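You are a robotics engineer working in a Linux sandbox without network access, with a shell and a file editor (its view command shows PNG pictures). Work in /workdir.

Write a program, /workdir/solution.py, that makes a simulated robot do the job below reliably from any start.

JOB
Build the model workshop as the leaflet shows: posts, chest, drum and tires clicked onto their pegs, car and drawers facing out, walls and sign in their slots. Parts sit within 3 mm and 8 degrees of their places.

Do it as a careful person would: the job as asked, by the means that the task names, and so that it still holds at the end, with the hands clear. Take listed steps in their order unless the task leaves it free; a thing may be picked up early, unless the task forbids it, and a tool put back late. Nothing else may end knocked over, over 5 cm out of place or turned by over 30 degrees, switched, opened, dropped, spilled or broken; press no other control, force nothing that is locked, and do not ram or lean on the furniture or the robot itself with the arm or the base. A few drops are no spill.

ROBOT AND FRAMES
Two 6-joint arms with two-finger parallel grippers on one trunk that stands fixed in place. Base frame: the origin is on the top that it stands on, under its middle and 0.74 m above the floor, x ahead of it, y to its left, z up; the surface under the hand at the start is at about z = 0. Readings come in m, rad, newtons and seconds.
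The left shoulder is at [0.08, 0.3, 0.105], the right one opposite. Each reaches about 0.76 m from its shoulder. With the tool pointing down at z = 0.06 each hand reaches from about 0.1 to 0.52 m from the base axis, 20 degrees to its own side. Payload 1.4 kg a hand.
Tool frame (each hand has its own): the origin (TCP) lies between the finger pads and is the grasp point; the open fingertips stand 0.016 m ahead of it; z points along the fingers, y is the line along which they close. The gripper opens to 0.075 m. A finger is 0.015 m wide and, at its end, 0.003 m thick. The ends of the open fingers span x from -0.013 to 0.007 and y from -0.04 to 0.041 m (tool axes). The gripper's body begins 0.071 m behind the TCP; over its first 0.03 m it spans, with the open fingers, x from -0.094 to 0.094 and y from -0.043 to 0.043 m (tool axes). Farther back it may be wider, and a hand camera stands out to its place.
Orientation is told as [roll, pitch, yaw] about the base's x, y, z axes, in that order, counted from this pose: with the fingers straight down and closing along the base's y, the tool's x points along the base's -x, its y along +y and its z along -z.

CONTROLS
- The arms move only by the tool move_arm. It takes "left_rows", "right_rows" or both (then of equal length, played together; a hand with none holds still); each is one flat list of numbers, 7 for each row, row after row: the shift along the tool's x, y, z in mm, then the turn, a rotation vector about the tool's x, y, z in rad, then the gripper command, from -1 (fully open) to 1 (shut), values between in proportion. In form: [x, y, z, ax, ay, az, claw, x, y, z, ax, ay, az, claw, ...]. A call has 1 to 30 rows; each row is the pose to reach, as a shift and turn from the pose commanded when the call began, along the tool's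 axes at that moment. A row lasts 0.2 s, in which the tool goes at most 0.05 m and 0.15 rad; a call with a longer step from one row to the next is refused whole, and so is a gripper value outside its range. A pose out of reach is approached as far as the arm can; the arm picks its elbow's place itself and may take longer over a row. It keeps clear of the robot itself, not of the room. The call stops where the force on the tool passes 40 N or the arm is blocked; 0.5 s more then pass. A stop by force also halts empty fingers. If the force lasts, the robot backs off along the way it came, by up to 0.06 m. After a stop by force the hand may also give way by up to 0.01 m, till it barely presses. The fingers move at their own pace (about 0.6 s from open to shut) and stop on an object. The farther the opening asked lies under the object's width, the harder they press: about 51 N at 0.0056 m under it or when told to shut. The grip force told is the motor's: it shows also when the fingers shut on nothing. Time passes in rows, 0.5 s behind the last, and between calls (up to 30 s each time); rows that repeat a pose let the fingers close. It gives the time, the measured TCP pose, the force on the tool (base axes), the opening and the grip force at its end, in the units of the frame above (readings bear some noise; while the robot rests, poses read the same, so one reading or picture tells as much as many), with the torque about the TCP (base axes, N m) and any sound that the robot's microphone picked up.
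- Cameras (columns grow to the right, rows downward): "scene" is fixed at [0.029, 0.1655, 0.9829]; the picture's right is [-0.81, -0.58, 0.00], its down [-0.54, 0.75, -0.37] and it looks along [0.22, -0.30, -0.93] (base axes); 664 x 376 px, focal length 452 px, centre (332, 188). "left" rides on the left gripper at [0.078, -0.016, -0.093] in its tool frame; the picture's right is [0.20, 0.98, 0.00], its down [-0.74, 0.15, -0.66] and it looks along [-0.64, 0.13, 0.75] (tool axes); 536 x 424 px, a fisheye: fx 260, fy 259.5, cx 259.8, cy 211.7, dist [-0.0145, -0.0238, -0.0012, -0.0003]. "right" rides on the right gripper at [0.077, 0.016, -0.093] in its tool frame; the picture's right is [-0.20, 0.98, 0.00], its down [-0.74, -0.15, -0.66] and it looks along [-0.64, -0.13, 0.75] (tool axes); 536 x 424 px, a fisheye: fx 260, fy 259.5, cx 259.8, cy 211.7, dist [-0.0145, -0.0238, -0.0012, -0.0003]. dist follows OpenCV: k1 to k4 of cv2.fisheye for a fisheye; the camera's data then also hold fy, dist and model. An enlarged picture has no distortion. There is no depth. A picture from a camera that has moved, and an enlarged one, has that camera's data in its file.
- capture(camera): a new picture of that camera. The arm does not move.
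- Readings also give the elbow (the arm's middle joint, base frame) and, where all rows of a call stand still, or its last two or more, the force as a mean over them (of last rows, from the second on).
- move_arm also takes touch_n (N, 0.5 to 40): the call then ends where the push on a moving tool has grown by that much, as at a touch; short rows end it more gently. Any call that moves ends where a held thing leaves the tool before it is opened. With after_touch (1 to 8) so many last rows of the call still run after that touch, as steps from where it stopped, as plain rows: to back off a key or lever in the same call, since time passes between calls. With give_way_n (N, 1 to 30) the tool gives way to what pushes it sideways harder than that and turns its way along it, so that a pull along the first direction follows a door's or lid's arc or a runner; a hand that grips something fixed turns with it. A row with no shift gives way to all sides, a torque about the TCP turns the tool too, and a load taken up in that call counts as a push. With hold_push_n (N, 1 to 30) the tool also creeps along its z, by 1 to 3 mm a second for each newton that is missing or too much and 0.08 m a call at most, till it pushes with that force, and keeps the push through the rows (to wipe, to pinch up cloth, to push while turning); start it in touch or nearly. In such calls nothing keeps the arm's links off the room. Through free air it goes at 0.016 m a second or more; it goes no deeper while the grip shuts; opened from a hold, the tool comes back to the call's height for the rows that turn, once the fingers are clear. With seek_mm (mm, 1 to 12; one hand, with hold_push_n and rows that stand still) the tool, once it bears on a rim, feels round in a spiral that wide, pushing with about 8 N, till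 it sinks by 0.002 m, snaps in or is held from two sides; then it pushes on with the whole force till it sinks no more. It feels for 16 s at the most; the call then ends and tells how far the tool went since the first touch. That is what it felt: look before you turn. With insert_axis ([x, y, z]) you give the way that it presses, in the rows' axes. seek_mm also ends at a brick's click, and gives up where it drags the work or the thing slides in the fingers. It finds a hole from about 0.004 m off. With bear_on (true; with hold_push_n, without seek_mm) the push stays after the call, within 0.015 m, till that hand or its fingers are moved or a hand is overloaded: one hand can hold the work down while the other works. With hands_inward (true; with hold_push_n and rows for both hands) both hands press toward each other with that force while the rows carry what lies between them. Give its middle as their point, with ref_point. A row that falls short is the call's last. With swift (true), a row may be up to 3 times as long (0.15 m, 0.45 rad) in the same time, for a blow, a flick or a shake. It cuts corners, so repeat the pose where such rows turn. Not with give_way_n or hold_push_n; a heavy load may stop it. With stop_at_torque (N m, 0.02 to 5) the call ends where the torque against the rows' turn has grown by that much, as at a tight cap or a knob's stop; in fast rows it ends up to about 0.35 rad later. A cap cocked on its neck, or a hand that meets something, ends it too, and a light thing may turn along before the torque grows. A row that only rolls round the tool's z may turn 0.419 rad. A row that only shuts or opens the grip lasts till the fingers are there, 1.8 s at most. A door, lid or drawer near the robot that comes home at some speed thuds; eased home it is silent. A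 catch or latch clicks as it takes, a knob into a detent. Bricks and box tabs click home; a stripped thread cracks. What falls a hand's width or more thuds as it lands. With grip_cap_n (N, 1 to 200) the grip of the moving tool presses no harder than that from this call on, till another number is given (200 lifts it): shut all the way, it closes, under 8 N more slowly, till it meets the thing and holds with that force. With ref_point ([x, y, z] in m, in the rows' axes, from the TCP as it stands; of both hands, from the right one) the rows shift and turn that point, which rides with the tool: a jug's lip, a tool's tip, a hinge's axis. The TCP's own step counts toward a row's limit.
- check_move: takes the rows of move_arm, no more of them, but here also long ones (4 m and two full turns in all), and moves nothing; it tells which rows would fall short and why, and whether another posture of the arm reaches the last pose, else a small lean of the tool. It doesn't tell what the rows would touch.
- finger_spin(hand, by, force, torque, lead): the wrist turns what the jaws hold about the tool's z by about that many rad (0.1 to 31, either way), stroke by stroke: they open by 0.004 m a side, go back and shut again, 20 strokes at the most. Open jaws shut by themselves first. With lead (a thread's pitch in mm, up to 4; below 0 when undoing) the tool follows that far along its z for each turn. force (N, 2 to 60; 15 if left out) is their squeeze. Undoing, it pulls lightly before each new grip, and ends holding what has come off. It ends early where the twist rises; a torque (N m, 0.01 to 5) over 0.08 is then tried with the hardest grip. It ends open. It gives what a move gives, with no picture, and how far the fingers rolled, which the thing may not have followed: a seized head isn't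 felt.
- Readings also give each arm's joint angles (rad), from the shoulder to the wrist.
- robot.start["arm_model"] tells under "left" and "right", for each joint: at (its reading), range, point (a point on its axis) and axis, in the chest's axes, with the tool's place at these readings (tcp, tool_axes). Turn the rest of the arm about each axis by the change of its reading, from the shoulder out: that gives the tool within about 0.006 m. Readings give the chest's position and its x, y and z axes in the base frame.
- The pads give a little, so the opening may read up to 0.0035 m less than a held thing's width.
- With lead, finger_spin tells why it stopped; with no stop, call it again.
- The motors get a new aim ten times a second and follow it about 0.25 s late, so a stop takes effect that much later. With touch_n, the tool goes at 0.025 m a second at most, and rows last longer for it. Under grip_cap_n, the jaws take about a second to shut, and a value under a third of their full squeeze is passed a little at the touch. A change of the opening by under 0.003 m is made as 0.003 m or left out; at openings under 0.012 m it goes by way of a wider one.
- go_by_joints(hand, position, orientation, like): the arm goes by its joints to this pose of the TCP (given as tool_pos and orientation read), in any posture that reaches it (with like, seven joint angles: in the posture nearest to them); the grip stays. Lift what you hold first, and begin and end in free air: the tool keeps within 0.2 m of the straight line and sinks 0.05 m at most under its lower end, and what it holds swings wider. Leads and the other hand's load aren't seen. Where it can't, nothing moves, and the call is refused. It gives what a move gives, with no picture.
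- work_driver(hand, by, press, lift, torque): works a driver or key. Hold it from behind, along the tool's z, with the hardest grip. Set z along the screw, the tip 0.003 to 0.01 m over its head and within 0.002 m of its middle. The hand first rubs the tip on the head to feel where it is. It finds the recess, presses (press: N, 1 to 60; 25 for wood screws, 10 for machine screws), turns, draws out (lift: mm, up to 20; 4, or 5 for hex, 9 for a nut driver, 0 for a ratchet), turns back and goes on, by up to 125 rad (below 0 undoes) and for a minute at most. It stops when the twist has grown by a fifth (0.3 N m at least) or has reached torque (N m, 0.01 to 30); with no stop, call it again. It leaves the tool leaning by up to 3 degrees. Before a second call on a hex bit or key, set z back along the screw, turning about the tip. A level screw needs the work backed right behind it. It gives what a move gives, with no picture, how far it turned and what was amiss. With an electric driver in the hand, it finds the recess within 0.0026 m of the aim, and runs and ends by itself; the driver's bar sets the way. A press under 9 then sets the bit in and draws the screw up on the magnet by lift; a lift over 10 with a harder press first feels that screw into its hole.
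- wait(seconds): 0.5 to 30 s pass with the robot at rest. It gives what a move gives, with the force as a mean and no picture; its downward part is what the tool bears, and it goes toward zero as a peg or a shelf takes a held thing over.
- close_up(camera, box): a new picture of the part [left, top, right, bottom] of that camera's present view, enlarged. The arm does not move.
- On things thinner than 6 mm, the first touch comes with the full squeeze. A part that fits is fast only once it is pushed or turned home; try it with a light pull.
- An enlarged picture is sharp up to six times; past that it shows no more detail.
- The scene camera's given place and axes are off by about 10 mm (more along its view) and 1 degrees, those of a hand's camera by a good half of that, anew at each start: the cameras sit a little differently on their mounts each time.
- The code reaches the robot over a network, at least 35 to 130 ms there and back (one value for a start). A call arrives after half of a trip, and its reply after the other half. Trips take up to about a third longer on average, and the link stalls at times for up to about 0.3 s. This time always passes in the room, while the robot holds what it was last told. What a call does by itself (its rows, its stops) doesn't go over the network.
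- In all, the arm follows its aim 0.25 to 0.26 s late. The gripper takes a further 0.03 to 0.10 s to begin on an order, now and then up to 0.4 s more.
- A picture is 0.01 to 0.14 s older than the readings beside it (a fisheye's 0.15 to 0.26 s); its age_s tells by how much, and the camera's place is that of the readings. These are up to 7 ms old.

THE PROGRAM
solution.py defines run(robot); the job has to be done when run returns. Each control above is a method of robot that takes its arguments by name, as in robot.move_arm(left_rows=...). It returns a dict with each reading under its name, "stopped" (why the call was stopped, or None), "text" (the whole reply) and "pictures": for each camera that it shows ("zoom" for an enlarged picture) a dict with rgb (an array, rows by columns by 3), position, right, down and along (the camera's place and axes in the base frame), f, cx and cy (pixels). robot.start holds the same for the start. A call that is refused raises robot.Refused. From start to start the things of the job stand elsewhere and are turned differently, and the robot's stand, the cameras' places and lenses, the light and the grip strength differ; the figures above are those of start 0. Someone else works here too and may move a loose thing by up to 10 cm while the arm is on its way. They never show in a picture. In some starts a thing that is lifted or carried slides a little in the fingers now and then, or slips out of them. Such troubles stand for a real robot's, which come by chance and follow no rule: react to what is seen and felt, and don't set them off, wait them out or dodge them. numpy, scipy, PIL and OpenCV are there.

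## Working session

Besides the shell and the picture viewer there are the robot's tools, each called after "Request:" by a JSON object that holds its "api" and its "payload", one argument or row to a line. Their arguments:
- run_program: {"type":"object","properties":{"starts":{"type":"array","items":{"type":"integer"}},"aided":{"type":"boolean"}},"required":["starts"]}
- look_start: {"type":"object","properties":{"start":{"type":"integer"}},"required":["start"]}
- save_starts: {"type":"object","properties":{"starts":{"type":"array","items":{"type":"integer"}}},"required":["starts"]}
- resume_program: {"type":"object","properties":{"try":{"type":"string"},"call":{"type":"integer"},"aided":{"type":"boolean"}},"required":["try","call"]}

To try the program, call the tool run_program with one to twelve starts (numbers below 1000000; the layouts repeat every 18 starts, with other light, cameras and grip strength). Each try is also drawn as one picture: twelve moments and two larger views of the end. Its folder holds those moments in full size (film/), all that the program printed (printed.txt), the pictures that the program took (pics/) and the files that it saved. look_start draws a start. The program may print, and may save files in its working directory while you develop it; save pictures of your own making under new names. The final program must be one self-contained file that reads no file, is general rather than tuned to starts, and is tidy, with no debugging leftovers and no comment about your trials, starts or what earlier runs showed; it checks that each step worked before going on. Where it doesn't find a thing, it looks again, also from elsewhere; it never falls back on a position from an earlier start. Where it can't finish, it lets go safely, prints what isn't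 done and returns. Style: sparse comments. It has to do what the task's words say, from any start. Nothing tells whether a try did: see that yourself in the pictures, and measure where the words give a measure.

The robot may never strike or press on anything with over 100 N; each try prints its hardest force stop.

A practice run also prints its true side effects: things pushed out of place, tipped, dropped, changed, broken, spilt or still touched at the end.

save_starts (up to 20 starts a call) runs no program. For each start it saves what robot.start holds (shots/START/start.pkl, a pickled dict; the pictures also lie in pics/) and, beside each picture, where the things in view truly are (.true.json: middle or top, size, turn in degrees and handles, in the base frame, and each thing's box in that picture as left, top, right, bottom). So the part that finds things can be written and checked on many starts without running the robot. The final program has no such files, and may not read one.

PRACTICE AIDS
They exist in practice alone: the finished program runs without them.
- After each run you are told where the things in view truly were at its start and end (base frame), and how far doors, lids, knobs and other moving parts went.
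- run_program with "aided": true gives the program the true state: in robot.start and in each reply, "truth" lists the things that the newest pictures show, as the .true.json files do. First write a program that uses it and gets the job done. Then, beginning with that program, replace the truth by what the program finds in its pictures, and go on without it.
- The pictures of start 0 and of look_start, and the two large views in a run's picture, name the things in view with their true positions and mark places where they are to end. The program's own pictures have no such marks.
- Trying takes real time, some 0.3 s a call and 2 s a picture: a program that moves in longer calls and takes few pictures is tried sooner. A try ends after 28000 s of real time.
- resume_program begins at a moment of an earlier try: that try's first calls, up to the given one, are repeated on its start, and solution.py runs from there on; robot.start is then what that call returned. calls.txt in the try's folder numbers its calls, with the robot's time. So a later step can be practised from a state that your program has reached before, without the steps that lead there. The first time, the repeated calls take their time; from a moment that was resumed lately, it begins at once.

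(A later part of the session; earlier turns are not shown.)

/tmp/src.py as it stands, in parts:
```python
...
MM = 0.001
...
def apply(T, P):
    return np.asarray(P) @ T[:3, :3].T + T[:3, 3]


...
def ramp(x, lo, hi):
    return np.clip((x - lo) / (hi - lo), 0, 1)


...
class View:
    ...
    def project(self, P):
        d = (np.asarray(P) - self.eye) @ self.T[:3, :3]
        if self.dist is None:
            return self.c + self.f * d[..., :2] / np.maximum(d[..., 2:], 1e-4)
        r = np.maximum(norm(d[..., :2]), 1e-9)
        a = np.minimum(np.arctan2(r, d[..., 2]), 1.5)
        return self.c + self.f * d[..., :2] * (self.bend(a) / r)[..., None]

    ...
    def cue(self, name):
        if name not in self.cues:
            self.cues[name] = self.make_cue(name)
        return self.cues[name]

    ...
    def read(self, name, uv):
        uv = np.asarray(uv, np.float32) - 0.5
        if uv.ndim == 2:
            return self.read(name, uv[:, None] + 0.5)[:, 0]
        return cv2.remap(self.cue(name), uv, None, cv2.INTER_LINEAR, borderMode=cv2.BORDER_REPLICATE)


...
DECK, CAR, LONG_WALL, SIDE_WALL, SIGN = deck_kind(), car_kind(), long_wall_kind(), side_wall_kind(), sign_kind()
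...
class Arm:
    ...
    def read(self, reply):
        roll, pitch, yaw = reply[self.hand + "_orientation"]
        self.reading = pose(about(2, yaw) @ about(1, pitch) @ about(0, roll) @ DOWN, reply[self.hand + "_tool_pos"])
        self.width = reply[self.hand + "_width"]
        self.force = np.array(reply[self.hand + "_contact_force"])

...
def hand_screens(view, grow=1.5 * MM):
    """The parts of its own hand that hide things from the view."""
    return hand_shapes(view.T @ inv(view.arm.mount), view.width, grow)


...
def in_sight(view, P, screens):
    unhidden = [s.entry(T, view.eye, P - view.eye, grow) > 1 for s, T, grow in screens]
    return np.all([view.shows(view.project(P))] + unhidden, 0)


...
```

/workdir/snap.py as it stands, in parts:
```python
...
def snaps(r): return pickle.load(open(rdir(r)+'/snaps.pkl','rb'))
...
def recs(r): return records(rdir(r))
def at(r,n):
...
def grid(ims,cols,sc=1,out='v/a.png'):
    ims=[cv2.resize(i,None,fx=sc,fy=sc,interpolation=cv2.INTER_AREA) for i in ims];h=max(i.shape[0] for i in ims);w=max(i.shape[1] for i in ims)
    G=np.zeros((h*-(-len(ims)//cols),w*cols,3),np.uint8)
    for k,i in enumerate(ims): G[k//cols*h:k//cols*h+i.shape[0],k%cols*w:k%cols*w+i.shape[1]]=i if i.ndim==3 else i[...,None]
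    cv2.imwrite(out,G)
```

View /workdir/v/a.png

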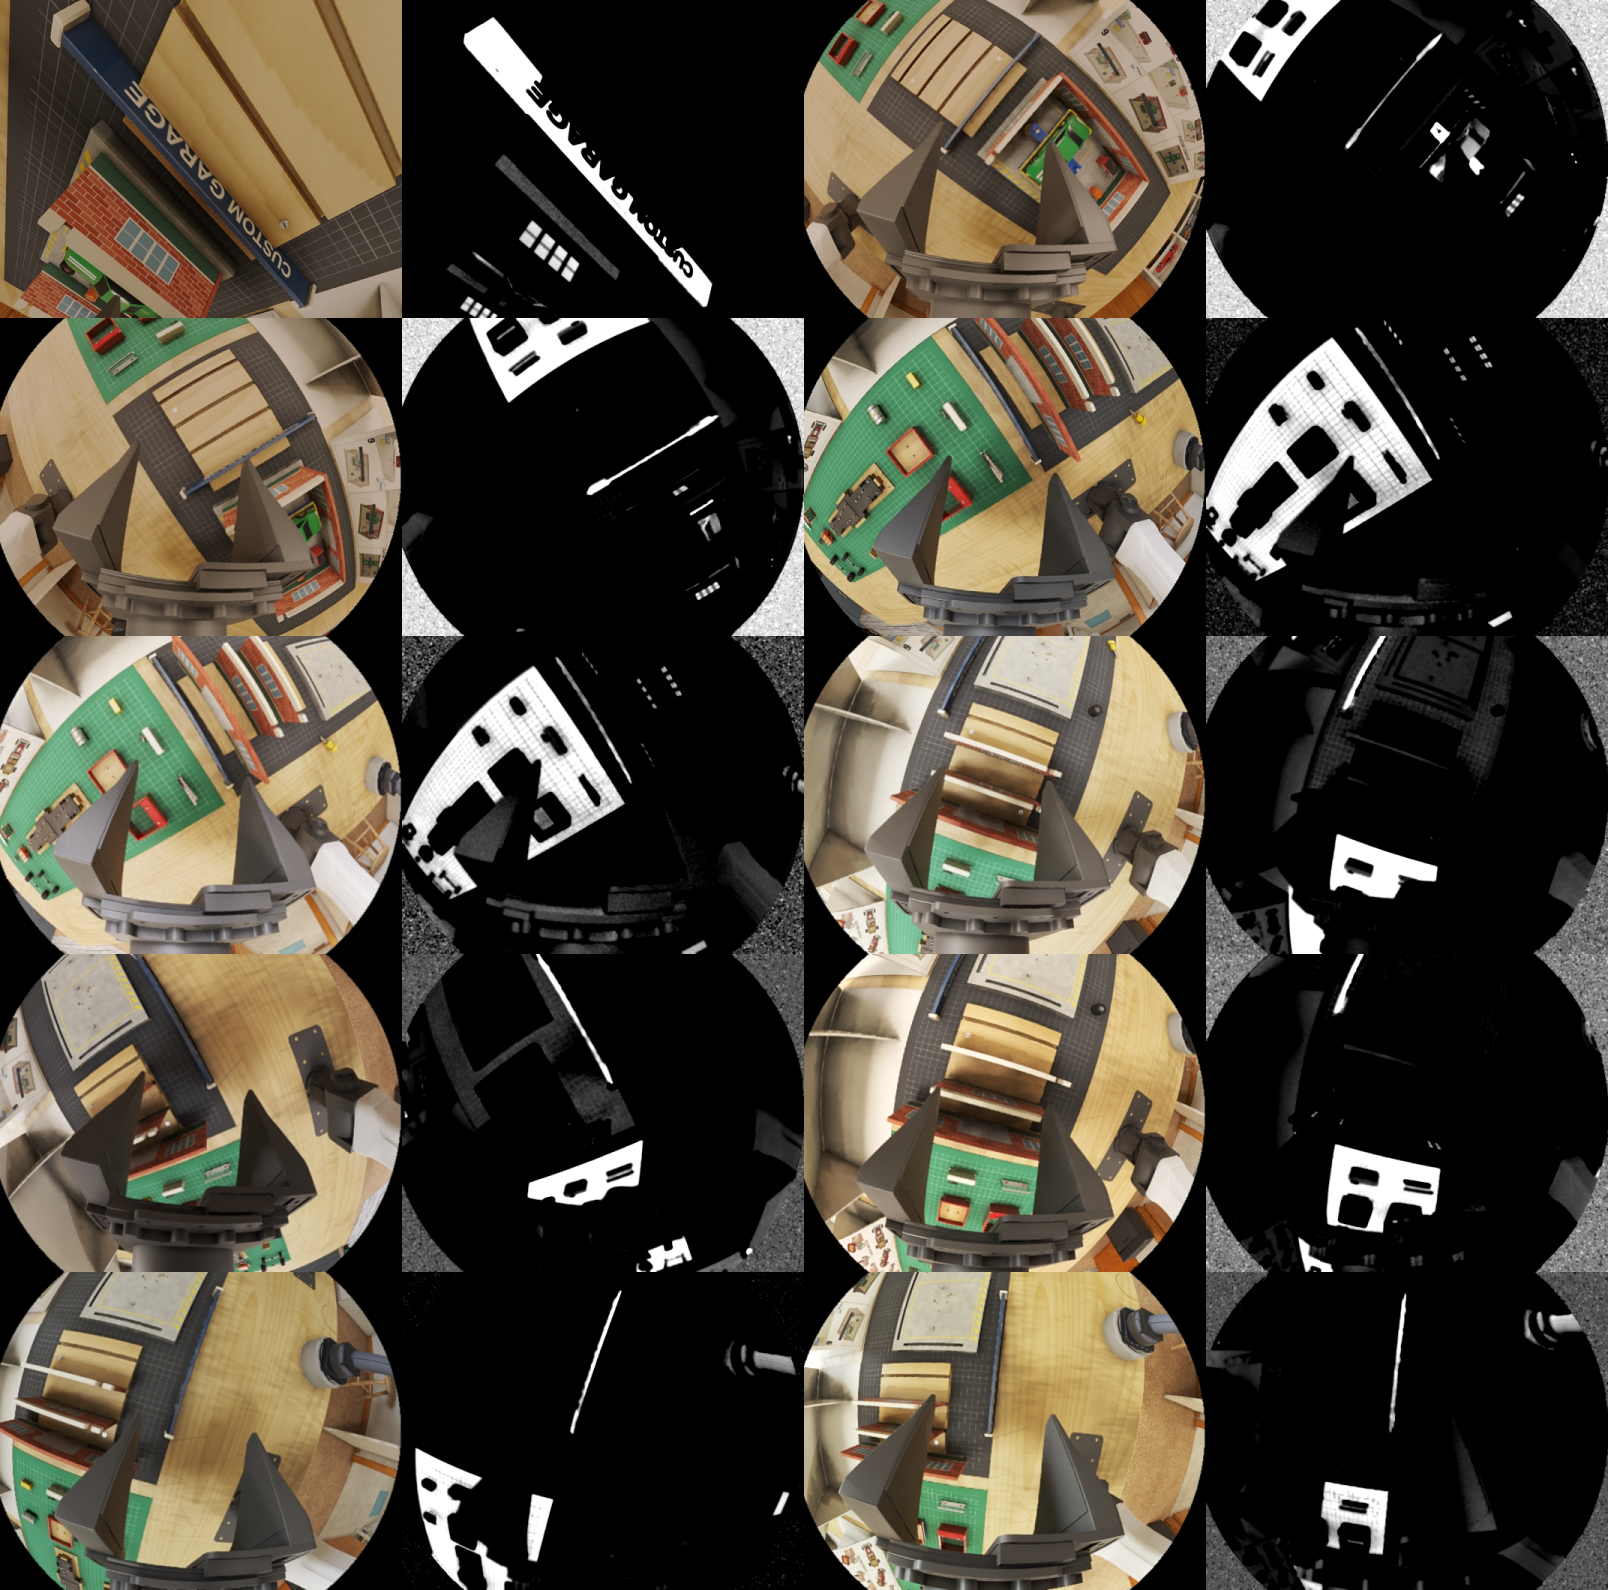

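```bash
cd /workdir && sed -n 1,110p src/a_geom.py | grep -n "^def \|^[A-Z]" ; sed -n 150,321p src/c_vision.py; cat ed.py; cat rep.py | head -30
```

```text
14:MM = 0.001
15:DEG = np.pi / 180
16:EX, EY, EZ = np.eye(3)
17:HANDS = ("left", "right")
26:def rot(v):
30:def rotvec(R):
38:def about(axis, a):
48:def pose(R=np.eye(3), p=(0, 0, 0)):
54:def shift(x, y, z):
58:def turn(v):
62:def apply(T, P):
66:def apply_all(T, P):
70:def nudge(T, d):
75:def delta(A, B):
80:def lifted(T, h):
84:def norm(v):
88:def unit(v):
93:def swing(a, b):
99:def heading(v):
103:def wrap(a, period=2 * np.pi):
107:def ramp(x, lo, hi):

class Contour:
    """Points on the visible edges of a shape in one view."""

    def __init__(self, shape, T, view, blockers=(), spacing=5.0):
        self.view, self.uv = view, ()
        A, B, O, cue, weight, rim = shape.edges(apply(inv(T), view.eye))
        if not len(A):
            return
        length = norm(B - A)
        ends = np.cumsum(length)
        step = max(0.5 * spacing / view.scale(shape, T), ends[-1] / 6000)
        at = np.arange(step / 2, ends[-1], step)
        e = np.searchsorted(ends, at)
        P = apply(T, B[e] + (A[e] - B[e]) * ((ends[e] - at) / length[e])[:, None])
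        uv = view.project(P)
        along = view.project(P + unit(B - A)[e] @ T[:3, :3].T * step) - uv
        shown = view.shows(uv) & ((P - view.eye) @ view.T[:3, 2] > 0.01)
        keep = np.diff(np.cumsum(norm(along) * shown) // spacing, prepend=0) > 0
        keep[keep] = shape.entry(T, view.eye, P[keep] - view.eye, -0.1 * MM) > 0.999
        for other, at_pose, grow in blockers:
            keep[keep] = other.entry(at_pose, view.eye, P[keep] - view.eye, grow) > 1
        P, uv, e, n = P[keep], uv[keep], e[keep], unit(along[keep, ::-1] * [1, -1])
        n *= np.where(((view.project(P + O[e] @ T[:3, :3].T * 1e-4) - uv) * n).sum(1) < 0, -1, 1)[:, None]
        self.cue, self.weight = cue[e].astype("U8"), weight[e]
        beside = view.rays(uv + 2 * n)
        for colour in set(self.cue[rim[e]]):
            inner = np.flatnonzero(rim[e] & (self.cue == colour))
            inner = inner[np.isfinite(shape.entry(T, view.eye, beside[inner], colour=colour))]
            self.cue[inner] = "any"
            self.weight[inner] *= shape.creases
        keep = self.weight > 0.05
        self.cue, self.weight, self.edge = self.cue[keep], self.weight[keep], e[keep]
        self.local, self.uv, self.n = apply(inv(T), P[keep]), uv[keep], n[keep]

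    def contrast(self, shifts, gap=1.0):
        """How edge-like the picture is at each point, for each of its shifts."""
        out, at = np.zeros(shifts.shape[:2], np.float32), self.uv[:, None] + shifts
        n, side = self.n[:, None], self.n[:, None, ::-1] * [1, -1]

        def fall(name, i, by):
            return sum(self.view.read(name, at[i] + k * side[i] - by * n[i])
                       - self.view.read(name, at[i] + k * side[i] + by * n[i]) for k in (-1, 1)) / 2

        for name in set(self.cue):
            i = np.flatnonzero(self.cue == name)
            if name == "any":
                out[i] = 1.2 * norm(fall("any", i, gap))
            elif name in HUES:
                out[i] = 3 * norm(fall("any", i, gap)) * (0.08 + np.clip(1.5 * fall(name, i, gap + 1), 0, 1))
            else:
                out[i] = np.maximum(fall(name, i, gap), 0)
        return out

    def scan(self, reach):
        self.step = max(0.5, reach / 24)
        self.s = np.arange(-int(reach / self.step) - 1, int(reach / self.step) + 2) * self.step
        self.strength = self.contrast(self.s[:, None] * self.n[:, None], max(1.0, self.step))

    def offsets(self, T):
        return ((self.view.project(apply(T, self.local)) - self.uv) * self.n).sum(1)

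    def slopes(self, T):
        P = apply(T, self.local)
        uv = self.view.project(P)
        G = np.stack([((self.view.project(P + 1e-5 * e) - uv) * self.n).sum(1) for e in np.eye(3)], 1) / 1e-5
        return np.c_[G, np.cross(P - T[:3, 3], G)]

    def peaks(self, offsets, width):
        """The edge that each point most likely belongs to, and how sure that is."""
        S = self.strength
        top = (S[:, 1:-1] >= S[:, :-2]) & (S[:, 1:-1] > S[:, 2:])
        merit = top * np.sqrt(S[:, 1:-1]) * np.exp(-0.5 * ((self.s[1:-1] - offsets[:, None]) / width) ** 2)
        i, k = np.arange(len(S)), merit.argmax(1) + 1
        a, b, c = S[i, k - 1], S[i, k], S[i, k + 1]
        fine = np.clip(0.5 * (c - a) / np.maximum(2 * b - a - c, 1e-6), -0.5, 0.5)
        return self.s[k] + fine * self.step, ramp(b, 0.03, 0.15) * (merit.max(1) > 0)


class Fit:
    """A pose with the share of edges that back it, their number, their lead over the rest, and its covariance."""

    def __init__(self, T, share=0.0, count=0.0, cov=None, contours=()):
        self.T, self.share, self.count, self.cov, self.contours = T, share, count, cov, contours
        self.evidence = count * (1 - 0.4 / share) if share > 0 else -50.0


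def spread(mm, deg):
    return np.diag(np.r_[np.broadcast_to(mm, 3) * MM, np.broadcast_to(deg, 3) * DEG] ** 2)


def about_point(cov, T, point, axes=np.eye(3)):
    """The covariance of the pose T, from one that holds for turns about a point, along the given axes."""
    A = np.kron(np.eye(2), axes)
    A[:3, 3:] = np.cross(np.eye(3), T[:3, 3] - point).T @ axes
    return A @ cov @ A.T


def sweep(shape, T, cov, view, blockers, reach, count=3):
    """The shifts of the pose, by up to `reach` pixels, at which its edges meet the picture's best."""
    small = view.shrunk(max(reach / 20, 1))
    contour = Contour(shape, T, small, blockers, max(3.0, small.size[0] / 50))
    if len(contour.uv) < 8:
        return []
    grid = np.stack(np.meshgrid(*[np.linspace(-1, 1, 31)] * 2), -1) * min(reach, 20)
    S = contour.contrast(np.broadcast_to(grid.reshape(-1, 2), (len(contour.uv), 31 * 31, 2)), 1.5)
    merit = cv2.GaussianBlur((contour.weight @ (S / (S + 0.2))).reshape(31, 31), (0, 0), 0.7)
    tops = merit == cv2.dilate(merit, np.ones((5, 5), np.uint8))
    middle = apply(T, contour.local.mean(0))
    J = (small.project(middle + 1e-5 * np.eye(3)) - small.project(middle)).T / 1e-5
    move = cov[:3, :3] @ J.T @ inv(J @ cov[:3, :3] @ J.T)
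    return [shift(*(move @ d)) @ T for d in grid[tops][np.argsort(-merit[tops])[:count]]]


def search(contours, T, mean, cov, count):
    """The best few poses within the scanned reach, by mean shift from many starts."""
    J, S = np.vstack([c.slopes(T) for c in contours]), np.vstack([c.strength for c in contours])
    w, s, step = np.concatenate([c.weight for c in contours]), contours[0].s, contours[0].step
    peaks = (S == cv2.dilate(S, np.ones((1, 3), np.uint8))) * S ** 2 / (S ** 2 + 0.02)
    info, off, rows = inv(cov), delta(mean, T), np.arange(len(J))
    JJ = (J[:, :, None] * J[:, None]).reshape(-1, 36)
    C = inv(info + (w @ JJ).reshape(6, 6) / w.sum() / (0.4 * s[-1]) ** 2)
    D = np.random.default_rng(0).normal(size=(80, 6)) @ np.linalg.cholesky(C).T
    D[0] = 0
    for width in np.geomspace(s[-1] / 4, max(s[-1] / 14, 1.2), 4):
        K = np.exp(-0.5 * ((s[:, None] - s) / width) ** 2)
        mass = peaks @ K + 1e-9
        goal = (peaks * s) @ K / mass
        for _ in range(4):
            k = np.clip(np.rint((D @ J.T - s[0]) / step).astype(int), 0, len(s) - 1)
            pull = w * ramp(mass[rows, k], 0.02, 0.8)
            H, g = (pull @ JJ).reshape(-1, 6, 6), (pull * goal[rows, k]) @ J
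            D = np.linalg.solve(H + 8 * width ** 2 * info, (g - 8 * width ** 2 * info @ off)[..., None])[..., 0]
    merit, kept = pull.sum(1) - ((D + off) @ info * (D + off)).sum(1), []
    for d in D[np.argsort(-merit)]:
        if len(kept) < count and all(norm(J @ (d - other)) > 1.5 * width * len(J) ** 0.5 for other in kept):
            kept.append(d)
    return [nudge(T, d) for d in kept]


def likeliest(fits, mean, cov):
    return max(fits, key=lambda f: f.evidence - delta(mean, f.T) @ inv(cov) @ delta(mean, f.T))


def fit(shape, T, cov, views, blockers=(), reach=(12, 5), mean=None, branches=2):
    """Fits the shape's edges to the views, from T, which is known to within cov."""
    mean, info, r = T if mean is None else mean, inv(cov), reach[0]
    contours = [Contour(shape, T, v, blockers, 7.0 if r > 6 else 4.0) for v in views]
    contours = [c for c in contours if len(c.uv)]
    if sum(len(c.uv) for c in contours) < 8:
        return Fit(T, cov=cov)
    for c in contours:
        c.scan(r)
    if r > 6:
        return likeliest([fit(shape, start, cov, views, blockers, reach[1:], mean, 1)
                          for start in search(contours, T, mean, cov, branches)], mean, cov)
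    for width in (r, r / 2, r / 3, r / 4, 1.0):
        H, g = info.copy(), -info @ delta(mean, T)
        for c in contours:
            now = c.offsets(T)
            goal, sure = c.peaks(now, max(width, 1.5))
            c.miss = goal - now
            c.backed = sure * ramp(np.abs(c.miss), 2.2, 1.2)
            w = 0.5 * c.weight * sure / (1 + (c.miss / max(width, 1.0)) ** 2) ** 2
            J = c.slopes(T)
            H += J.T @ (J * w[:, None])
            g += J.T @ (w * c.miss)
        T = nudge(T, np.linalg.solve(H, g))
    if len(reach) > 1:
        return fit(shape, T, cov, views, blockers, reach[1:], mean)
    count = sum(c.weight @ c.backed for c in contours)
    return Fit(T, count / sum(c.weight.sum() for c in contours), count, inv(H), contours)
def sub(f,a,b,n=1):
    f=f if '/' in f else [x for x in __import__('glob').glob('/workdir/src/'+f+'_*.py')][0]
    s=open(f).read();assert s.count(a)>=1,(f,a);open(f,'w').write(s.replace(a,b) if n==0 else s.replace(a,b,n))
from dev import *
def records(d):
    return pickle.load(open(d+'/rec.pkl','rb'))
import json
import functools
@functools.cache
def picmap(d):
    calls=[k for k,r in enumerate(records(d)) if r[0] in('capture','close_up')]
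    files=sorted((f for f in glob.glob(d+'/pics/*.png') if '/000_' not in f),key=lambda f:int(f.split('/')[-1].split('_')[0]))
    files=files[-len(calls):]
    if len(calls)!=len(files): print('pics',len(calls),len(files))
    return dict(zip(calls,files))
def picfile(d,n):
    f=picmap(d)[n];p=json.load(open(f[:-3]+'json'));p['rgb']=cv2.imread(f)[:,:,::-1].copy();return p
def withpics(d,n,r):
    r=dict(r);r['pictures']={k:dict(p,rgb=cv2.imread(picmap(d)[n] if n else f'/workdir/start0/pics/000_{k}.png' if not glob.glob(f'{d}/pics/000_{k}.png') else f'{d}/pics/000_{k}.png')[:,:,::-1].copy()) for k,p in r['pictures'].items()};return r
class End(BaseException): pass
class Replay:
    class Refused(Exception): pass
    replay=1
    def __init__(s,d,stop=None): s.d=d;s.R=records(d);s.n=0;s.start=withpics(d,0,s.R[0][2]);s.stop=stop or len(s.R)-1
    def __getattr__(s,name):
        def f(**k):
            if s.n>=s.stop: raise End()
            s.n+=1;nm,k0,r=s.R[s.n]
            if nm!=name: print('DIVERGED at',s.n,nm,name);raise End()
            return withpics(s.d,s.n,r)
        return f
def saved(d):
    V={}
```

```bash
cd /workdir && cp -r src bak/src_029a && cat > t92.py <<'E'
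from snap import *
def navy(v):
    rgb=v.cue('smooth');hsv=v.cue('hsv')
    grey=np.median(rgb[(np.abs(hsv[...,2]-0.25)<0.17)&(hsv[...,1]<0.4)],0)
    r,g,b=cv2.split(rgb*grey.mean()/grey)
    return np.float32(ramp((b-np.maximum(r,g))/(b+0.1),0.02,0.12))
if __name__=='__main__':
  ims=[]
  for r,n in (('28_76',696),('28_76',698),('28_76',702),('28_81',41),('27_66',37),('28_83',620),('28_83',622),('28_83',624),('28_83',626),('28_83',628)):
    n=min(k for k in snaps(r) if k>=n)
    job,v=at(r,n);c=navy(v)
    ims+=[np.uint8(v.rgb[...,::-1]*255)[:424],np.uint8(c*255)[:424]]
  grid(ims,4,0.75)
E
./py t92.py
```

```text
(no output)
```

View /workdir/v/a.png

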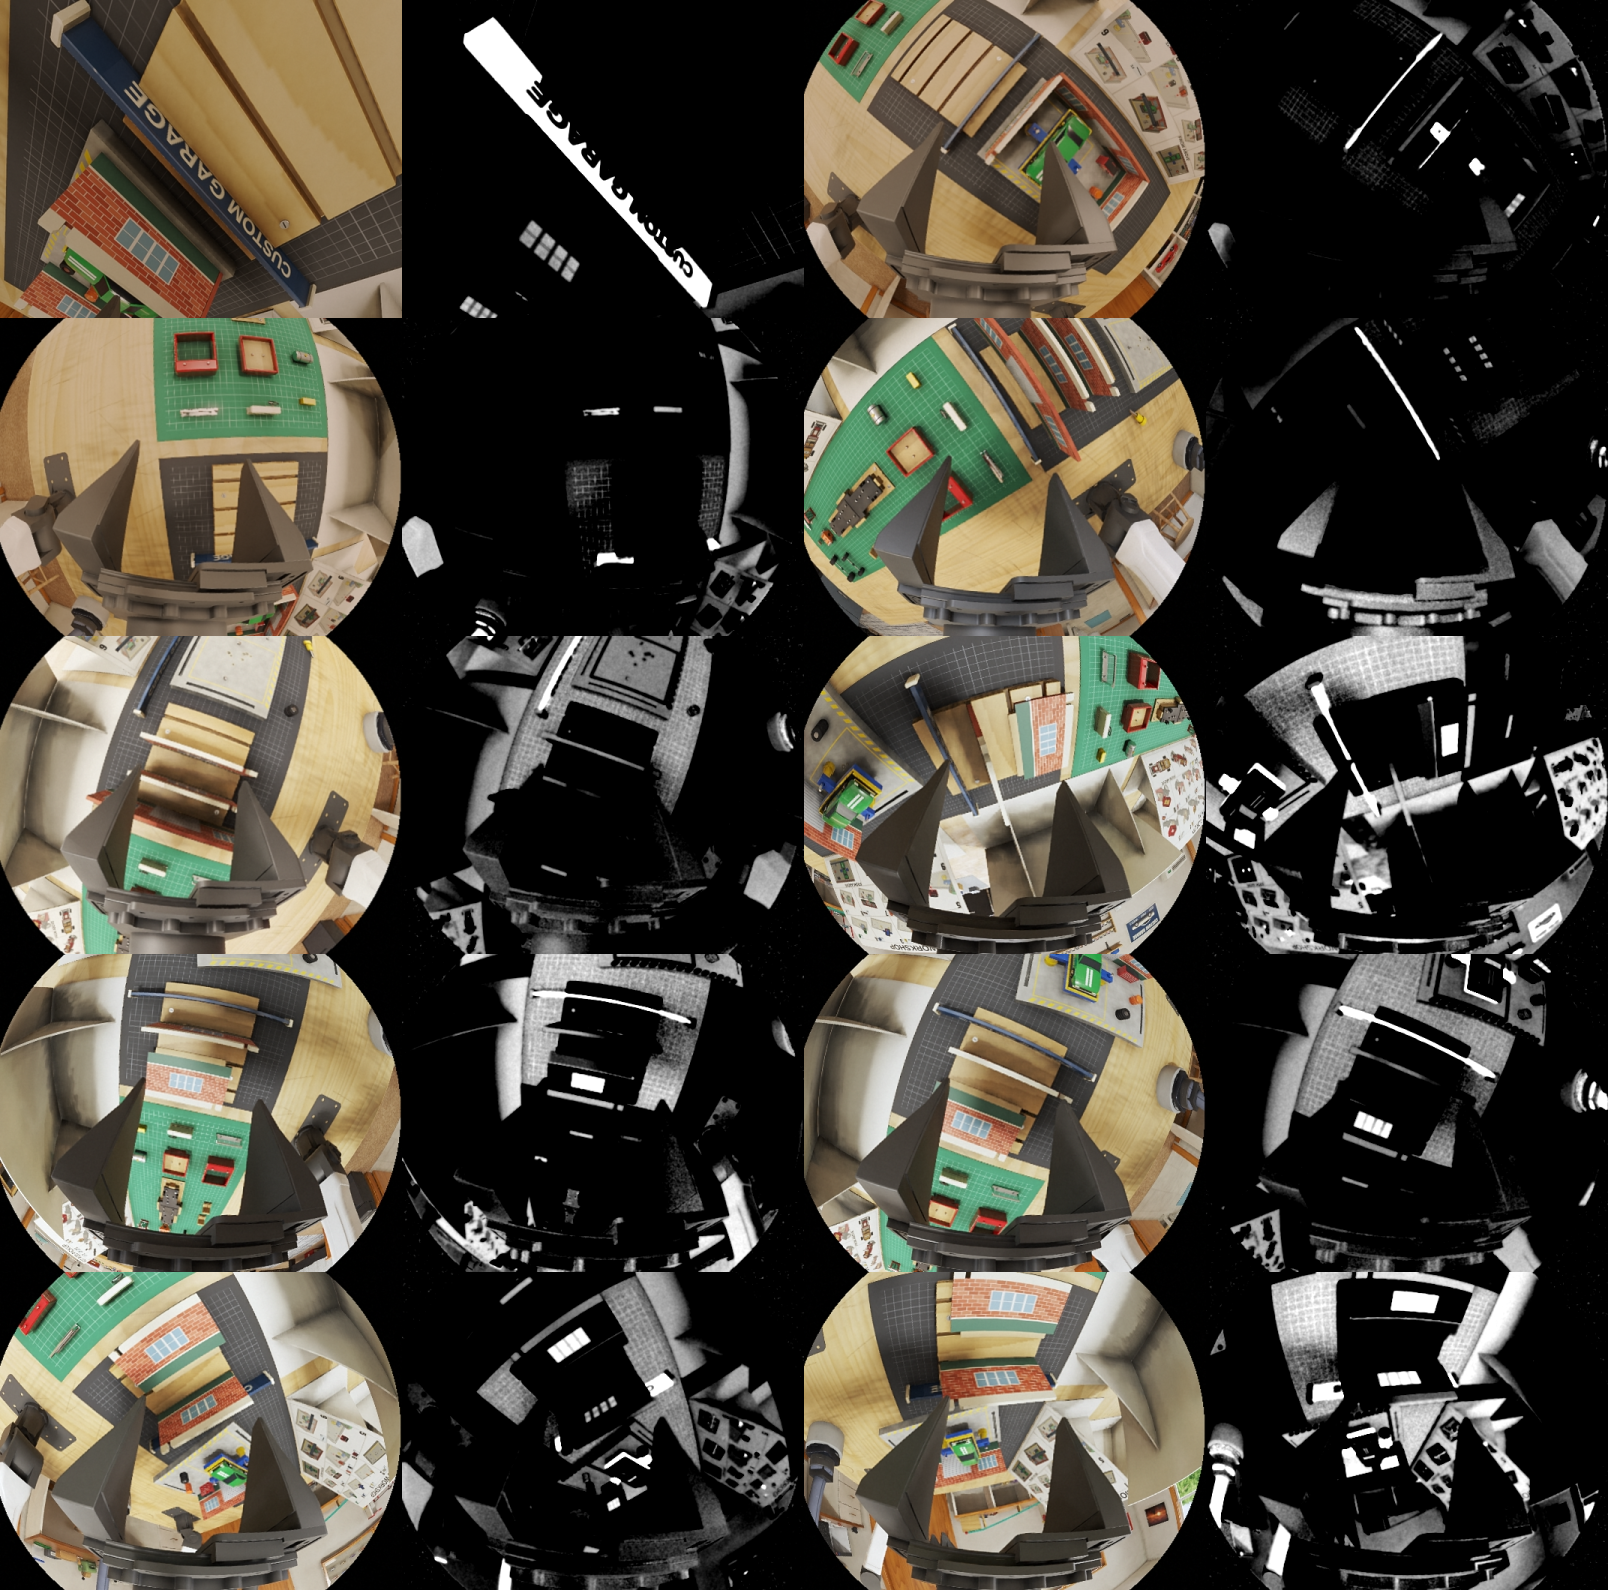

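```bash
cd /workdir && cat > t93.py <<'E'
from snap import *
for r in ('28_72','28_73','28_74','28_76','28_77','28_78','28_79','28_80','28_82','28_83'):
    ns=[k for k in snaps(r) if 30<k<50 and recs(r)[k][0]=='capture'][:3]+[k for k in snaps(r) if 45<k<70 and recs(r)[k][0]=='close_up'][3:4]
    k=min(k for k in snaps(r) if k>130);job,_=at(r,k);S=[t for t in job.things if t.kind is SIGN][0].T
    for n in ns[::3]:
        _,v=at(r,n);R,G,B=cv2.split(v.cue('smooth'));x=(B-np.maximum(R,G))/(B+0.1);hsv=v.cue('hsv');v.cues['x']=x
        grey=x[(np.abs(hsv[...,2]-0.25)<0.17)&(hsv[...,1]<0.4)]
        def q(T,X,Y,Z): 
            P=apply(T,np.array(list(itertools.product(X,Y,Z)))*MM);ok=in_sight(v,P,hand_screens(v))
            return np.percentile(v.read('x',v.project(P))[ok],[25,50,85]).round(2) if ok.any() else None
        print(r,n,'grey',np.percentile(grey,[50,75,90]).round(2),'mat',q(job.rack,range(-130,-90,4),range(-120,0,5),[2]),'top',q(S,range(-110,110,3),[-2,0,2],[27]),'ends',q(S,(-110,-105,-100,-95,95,100,105,110),[0],range(5,25,2)))
    recs.cache_clear();snaps.cache_clear()
E
./py t93.py
```

```text
28_72 37 grey [-0.04 -0.01  0.02] mat [0.   0.02 0.03] top [0.17 0.2  0.24] ends [0.25 0.26 0.27]
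28_72 59 grey [-0.    0.02  0.03] mat [-0.07 -0.02  0.01] top [0.16 0.23 0.26] ends None
28_73 40 grey [-0.19 -0.14 -0.1 ] mat [-0.14 -0.11 -0.08] top [0.02 0.12 0.18] ends [0.14 0.18 0.2 ]
28_73 64 grey [-0.17 -0.1  -0.  ] mat None top [-1.55 -1.13  0.12] ends [-1.27 -0.9   0.03]
28_74 40 grey [-0.16 -0.1  -0.02] mat [-0.05 -0.03 -0.01] top [0.04 0.08 0.11] ends [0.09 0.11 0.14]
28_74 62 grey [-0.13 -0.02 -0.  ] mat [0. 0. 0.] top [0.01 0.04 0.13] ends [0.04 0.14 0.19]
28_76 38 grey [-0.31 -0.24 -0.21] mat [-0.25 -0.24 -0.21] top [-0.01  0.06  0.11] ends [0.1  0.12 0.14]
28_76 61 grey [-0.22 -0.21 -0.09] mat [-0.23 -0.22 -0.21] top [-0.16 -0.07  0.01] ends [0.09 0.1  0.11]
28_77 43 grey [-0.13 -0.07 -0.04] mat [-0.09 -0.06 -0.04] top [0.07 0.12 0.18] ends [0.14 0.16 0.18]
28_77 66 grey [-0.06 -0.04 -0.02] mat [-0.05 -0.05 -0.04] top [-1.4  -1.27 -0.18] ends [-1.02 -0.8   0.21]
28_78 42 grey [-0.21 -0.11 -0.05] mat [-0.06 -0.04 -0.03] top [-0.1   0.03  0.11] ends [0.07 0.09 0.15]
28_78 65 grey [-0.25 -0.13 -0.04] mat None top [-0.13  0.14  0.16] ends [0.14 0.15 0.16]
28_79 36 grey [-0.21 -0.14 -0.12] mat [-0.2  -0.16 -0.13] top [0.02 0.07 0.12] ends [0.1  0.12 0.14]
28_79 58 grey [-0.13 -0.11 -0.09] mat [-0.14 -0.13 -0.1 ] top [0.01 0.06 0.13] ends [0.05 0.06 0.08]
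28_80 36 grey [-0.22 -0.16 -0.12] mat [-0.15 -0.12 -0.11] top [0.08 0.13 0.16] ends [0.14 0.16 0.17]
28_80 59 grey [-0.18 -0.12 -0.1 ] mat [-0.26 -0.16 -0.14] top [-0.47  0.1   0.12] ends None
28_82 39 grey [-0.19 -0.14 -0.1 ] mat [-0.11 -0.1  -0.09] top [-0.    0.05  0.13] ends [-0.12  0.09  0.2 ]
28_82 62 grey [-0.27 -0.12 -0.1 ] mat None top [-0.    0.03  0.1 ] ends [-0.02  0.05  0.09]
28_83 41 grey [-0.14 -0.08 -0.02] mat [-0.05 -0.03 -0.01] top [0.14 0.17 0.21] ends [0.19 0.2  0.23]
28_83 64 grey [-0.07 -0.02  0.02] mat [-0.03 -0.02 -0.01] top [0.01 0.06 0.11] ends [0.13 0.14 0.16]
```

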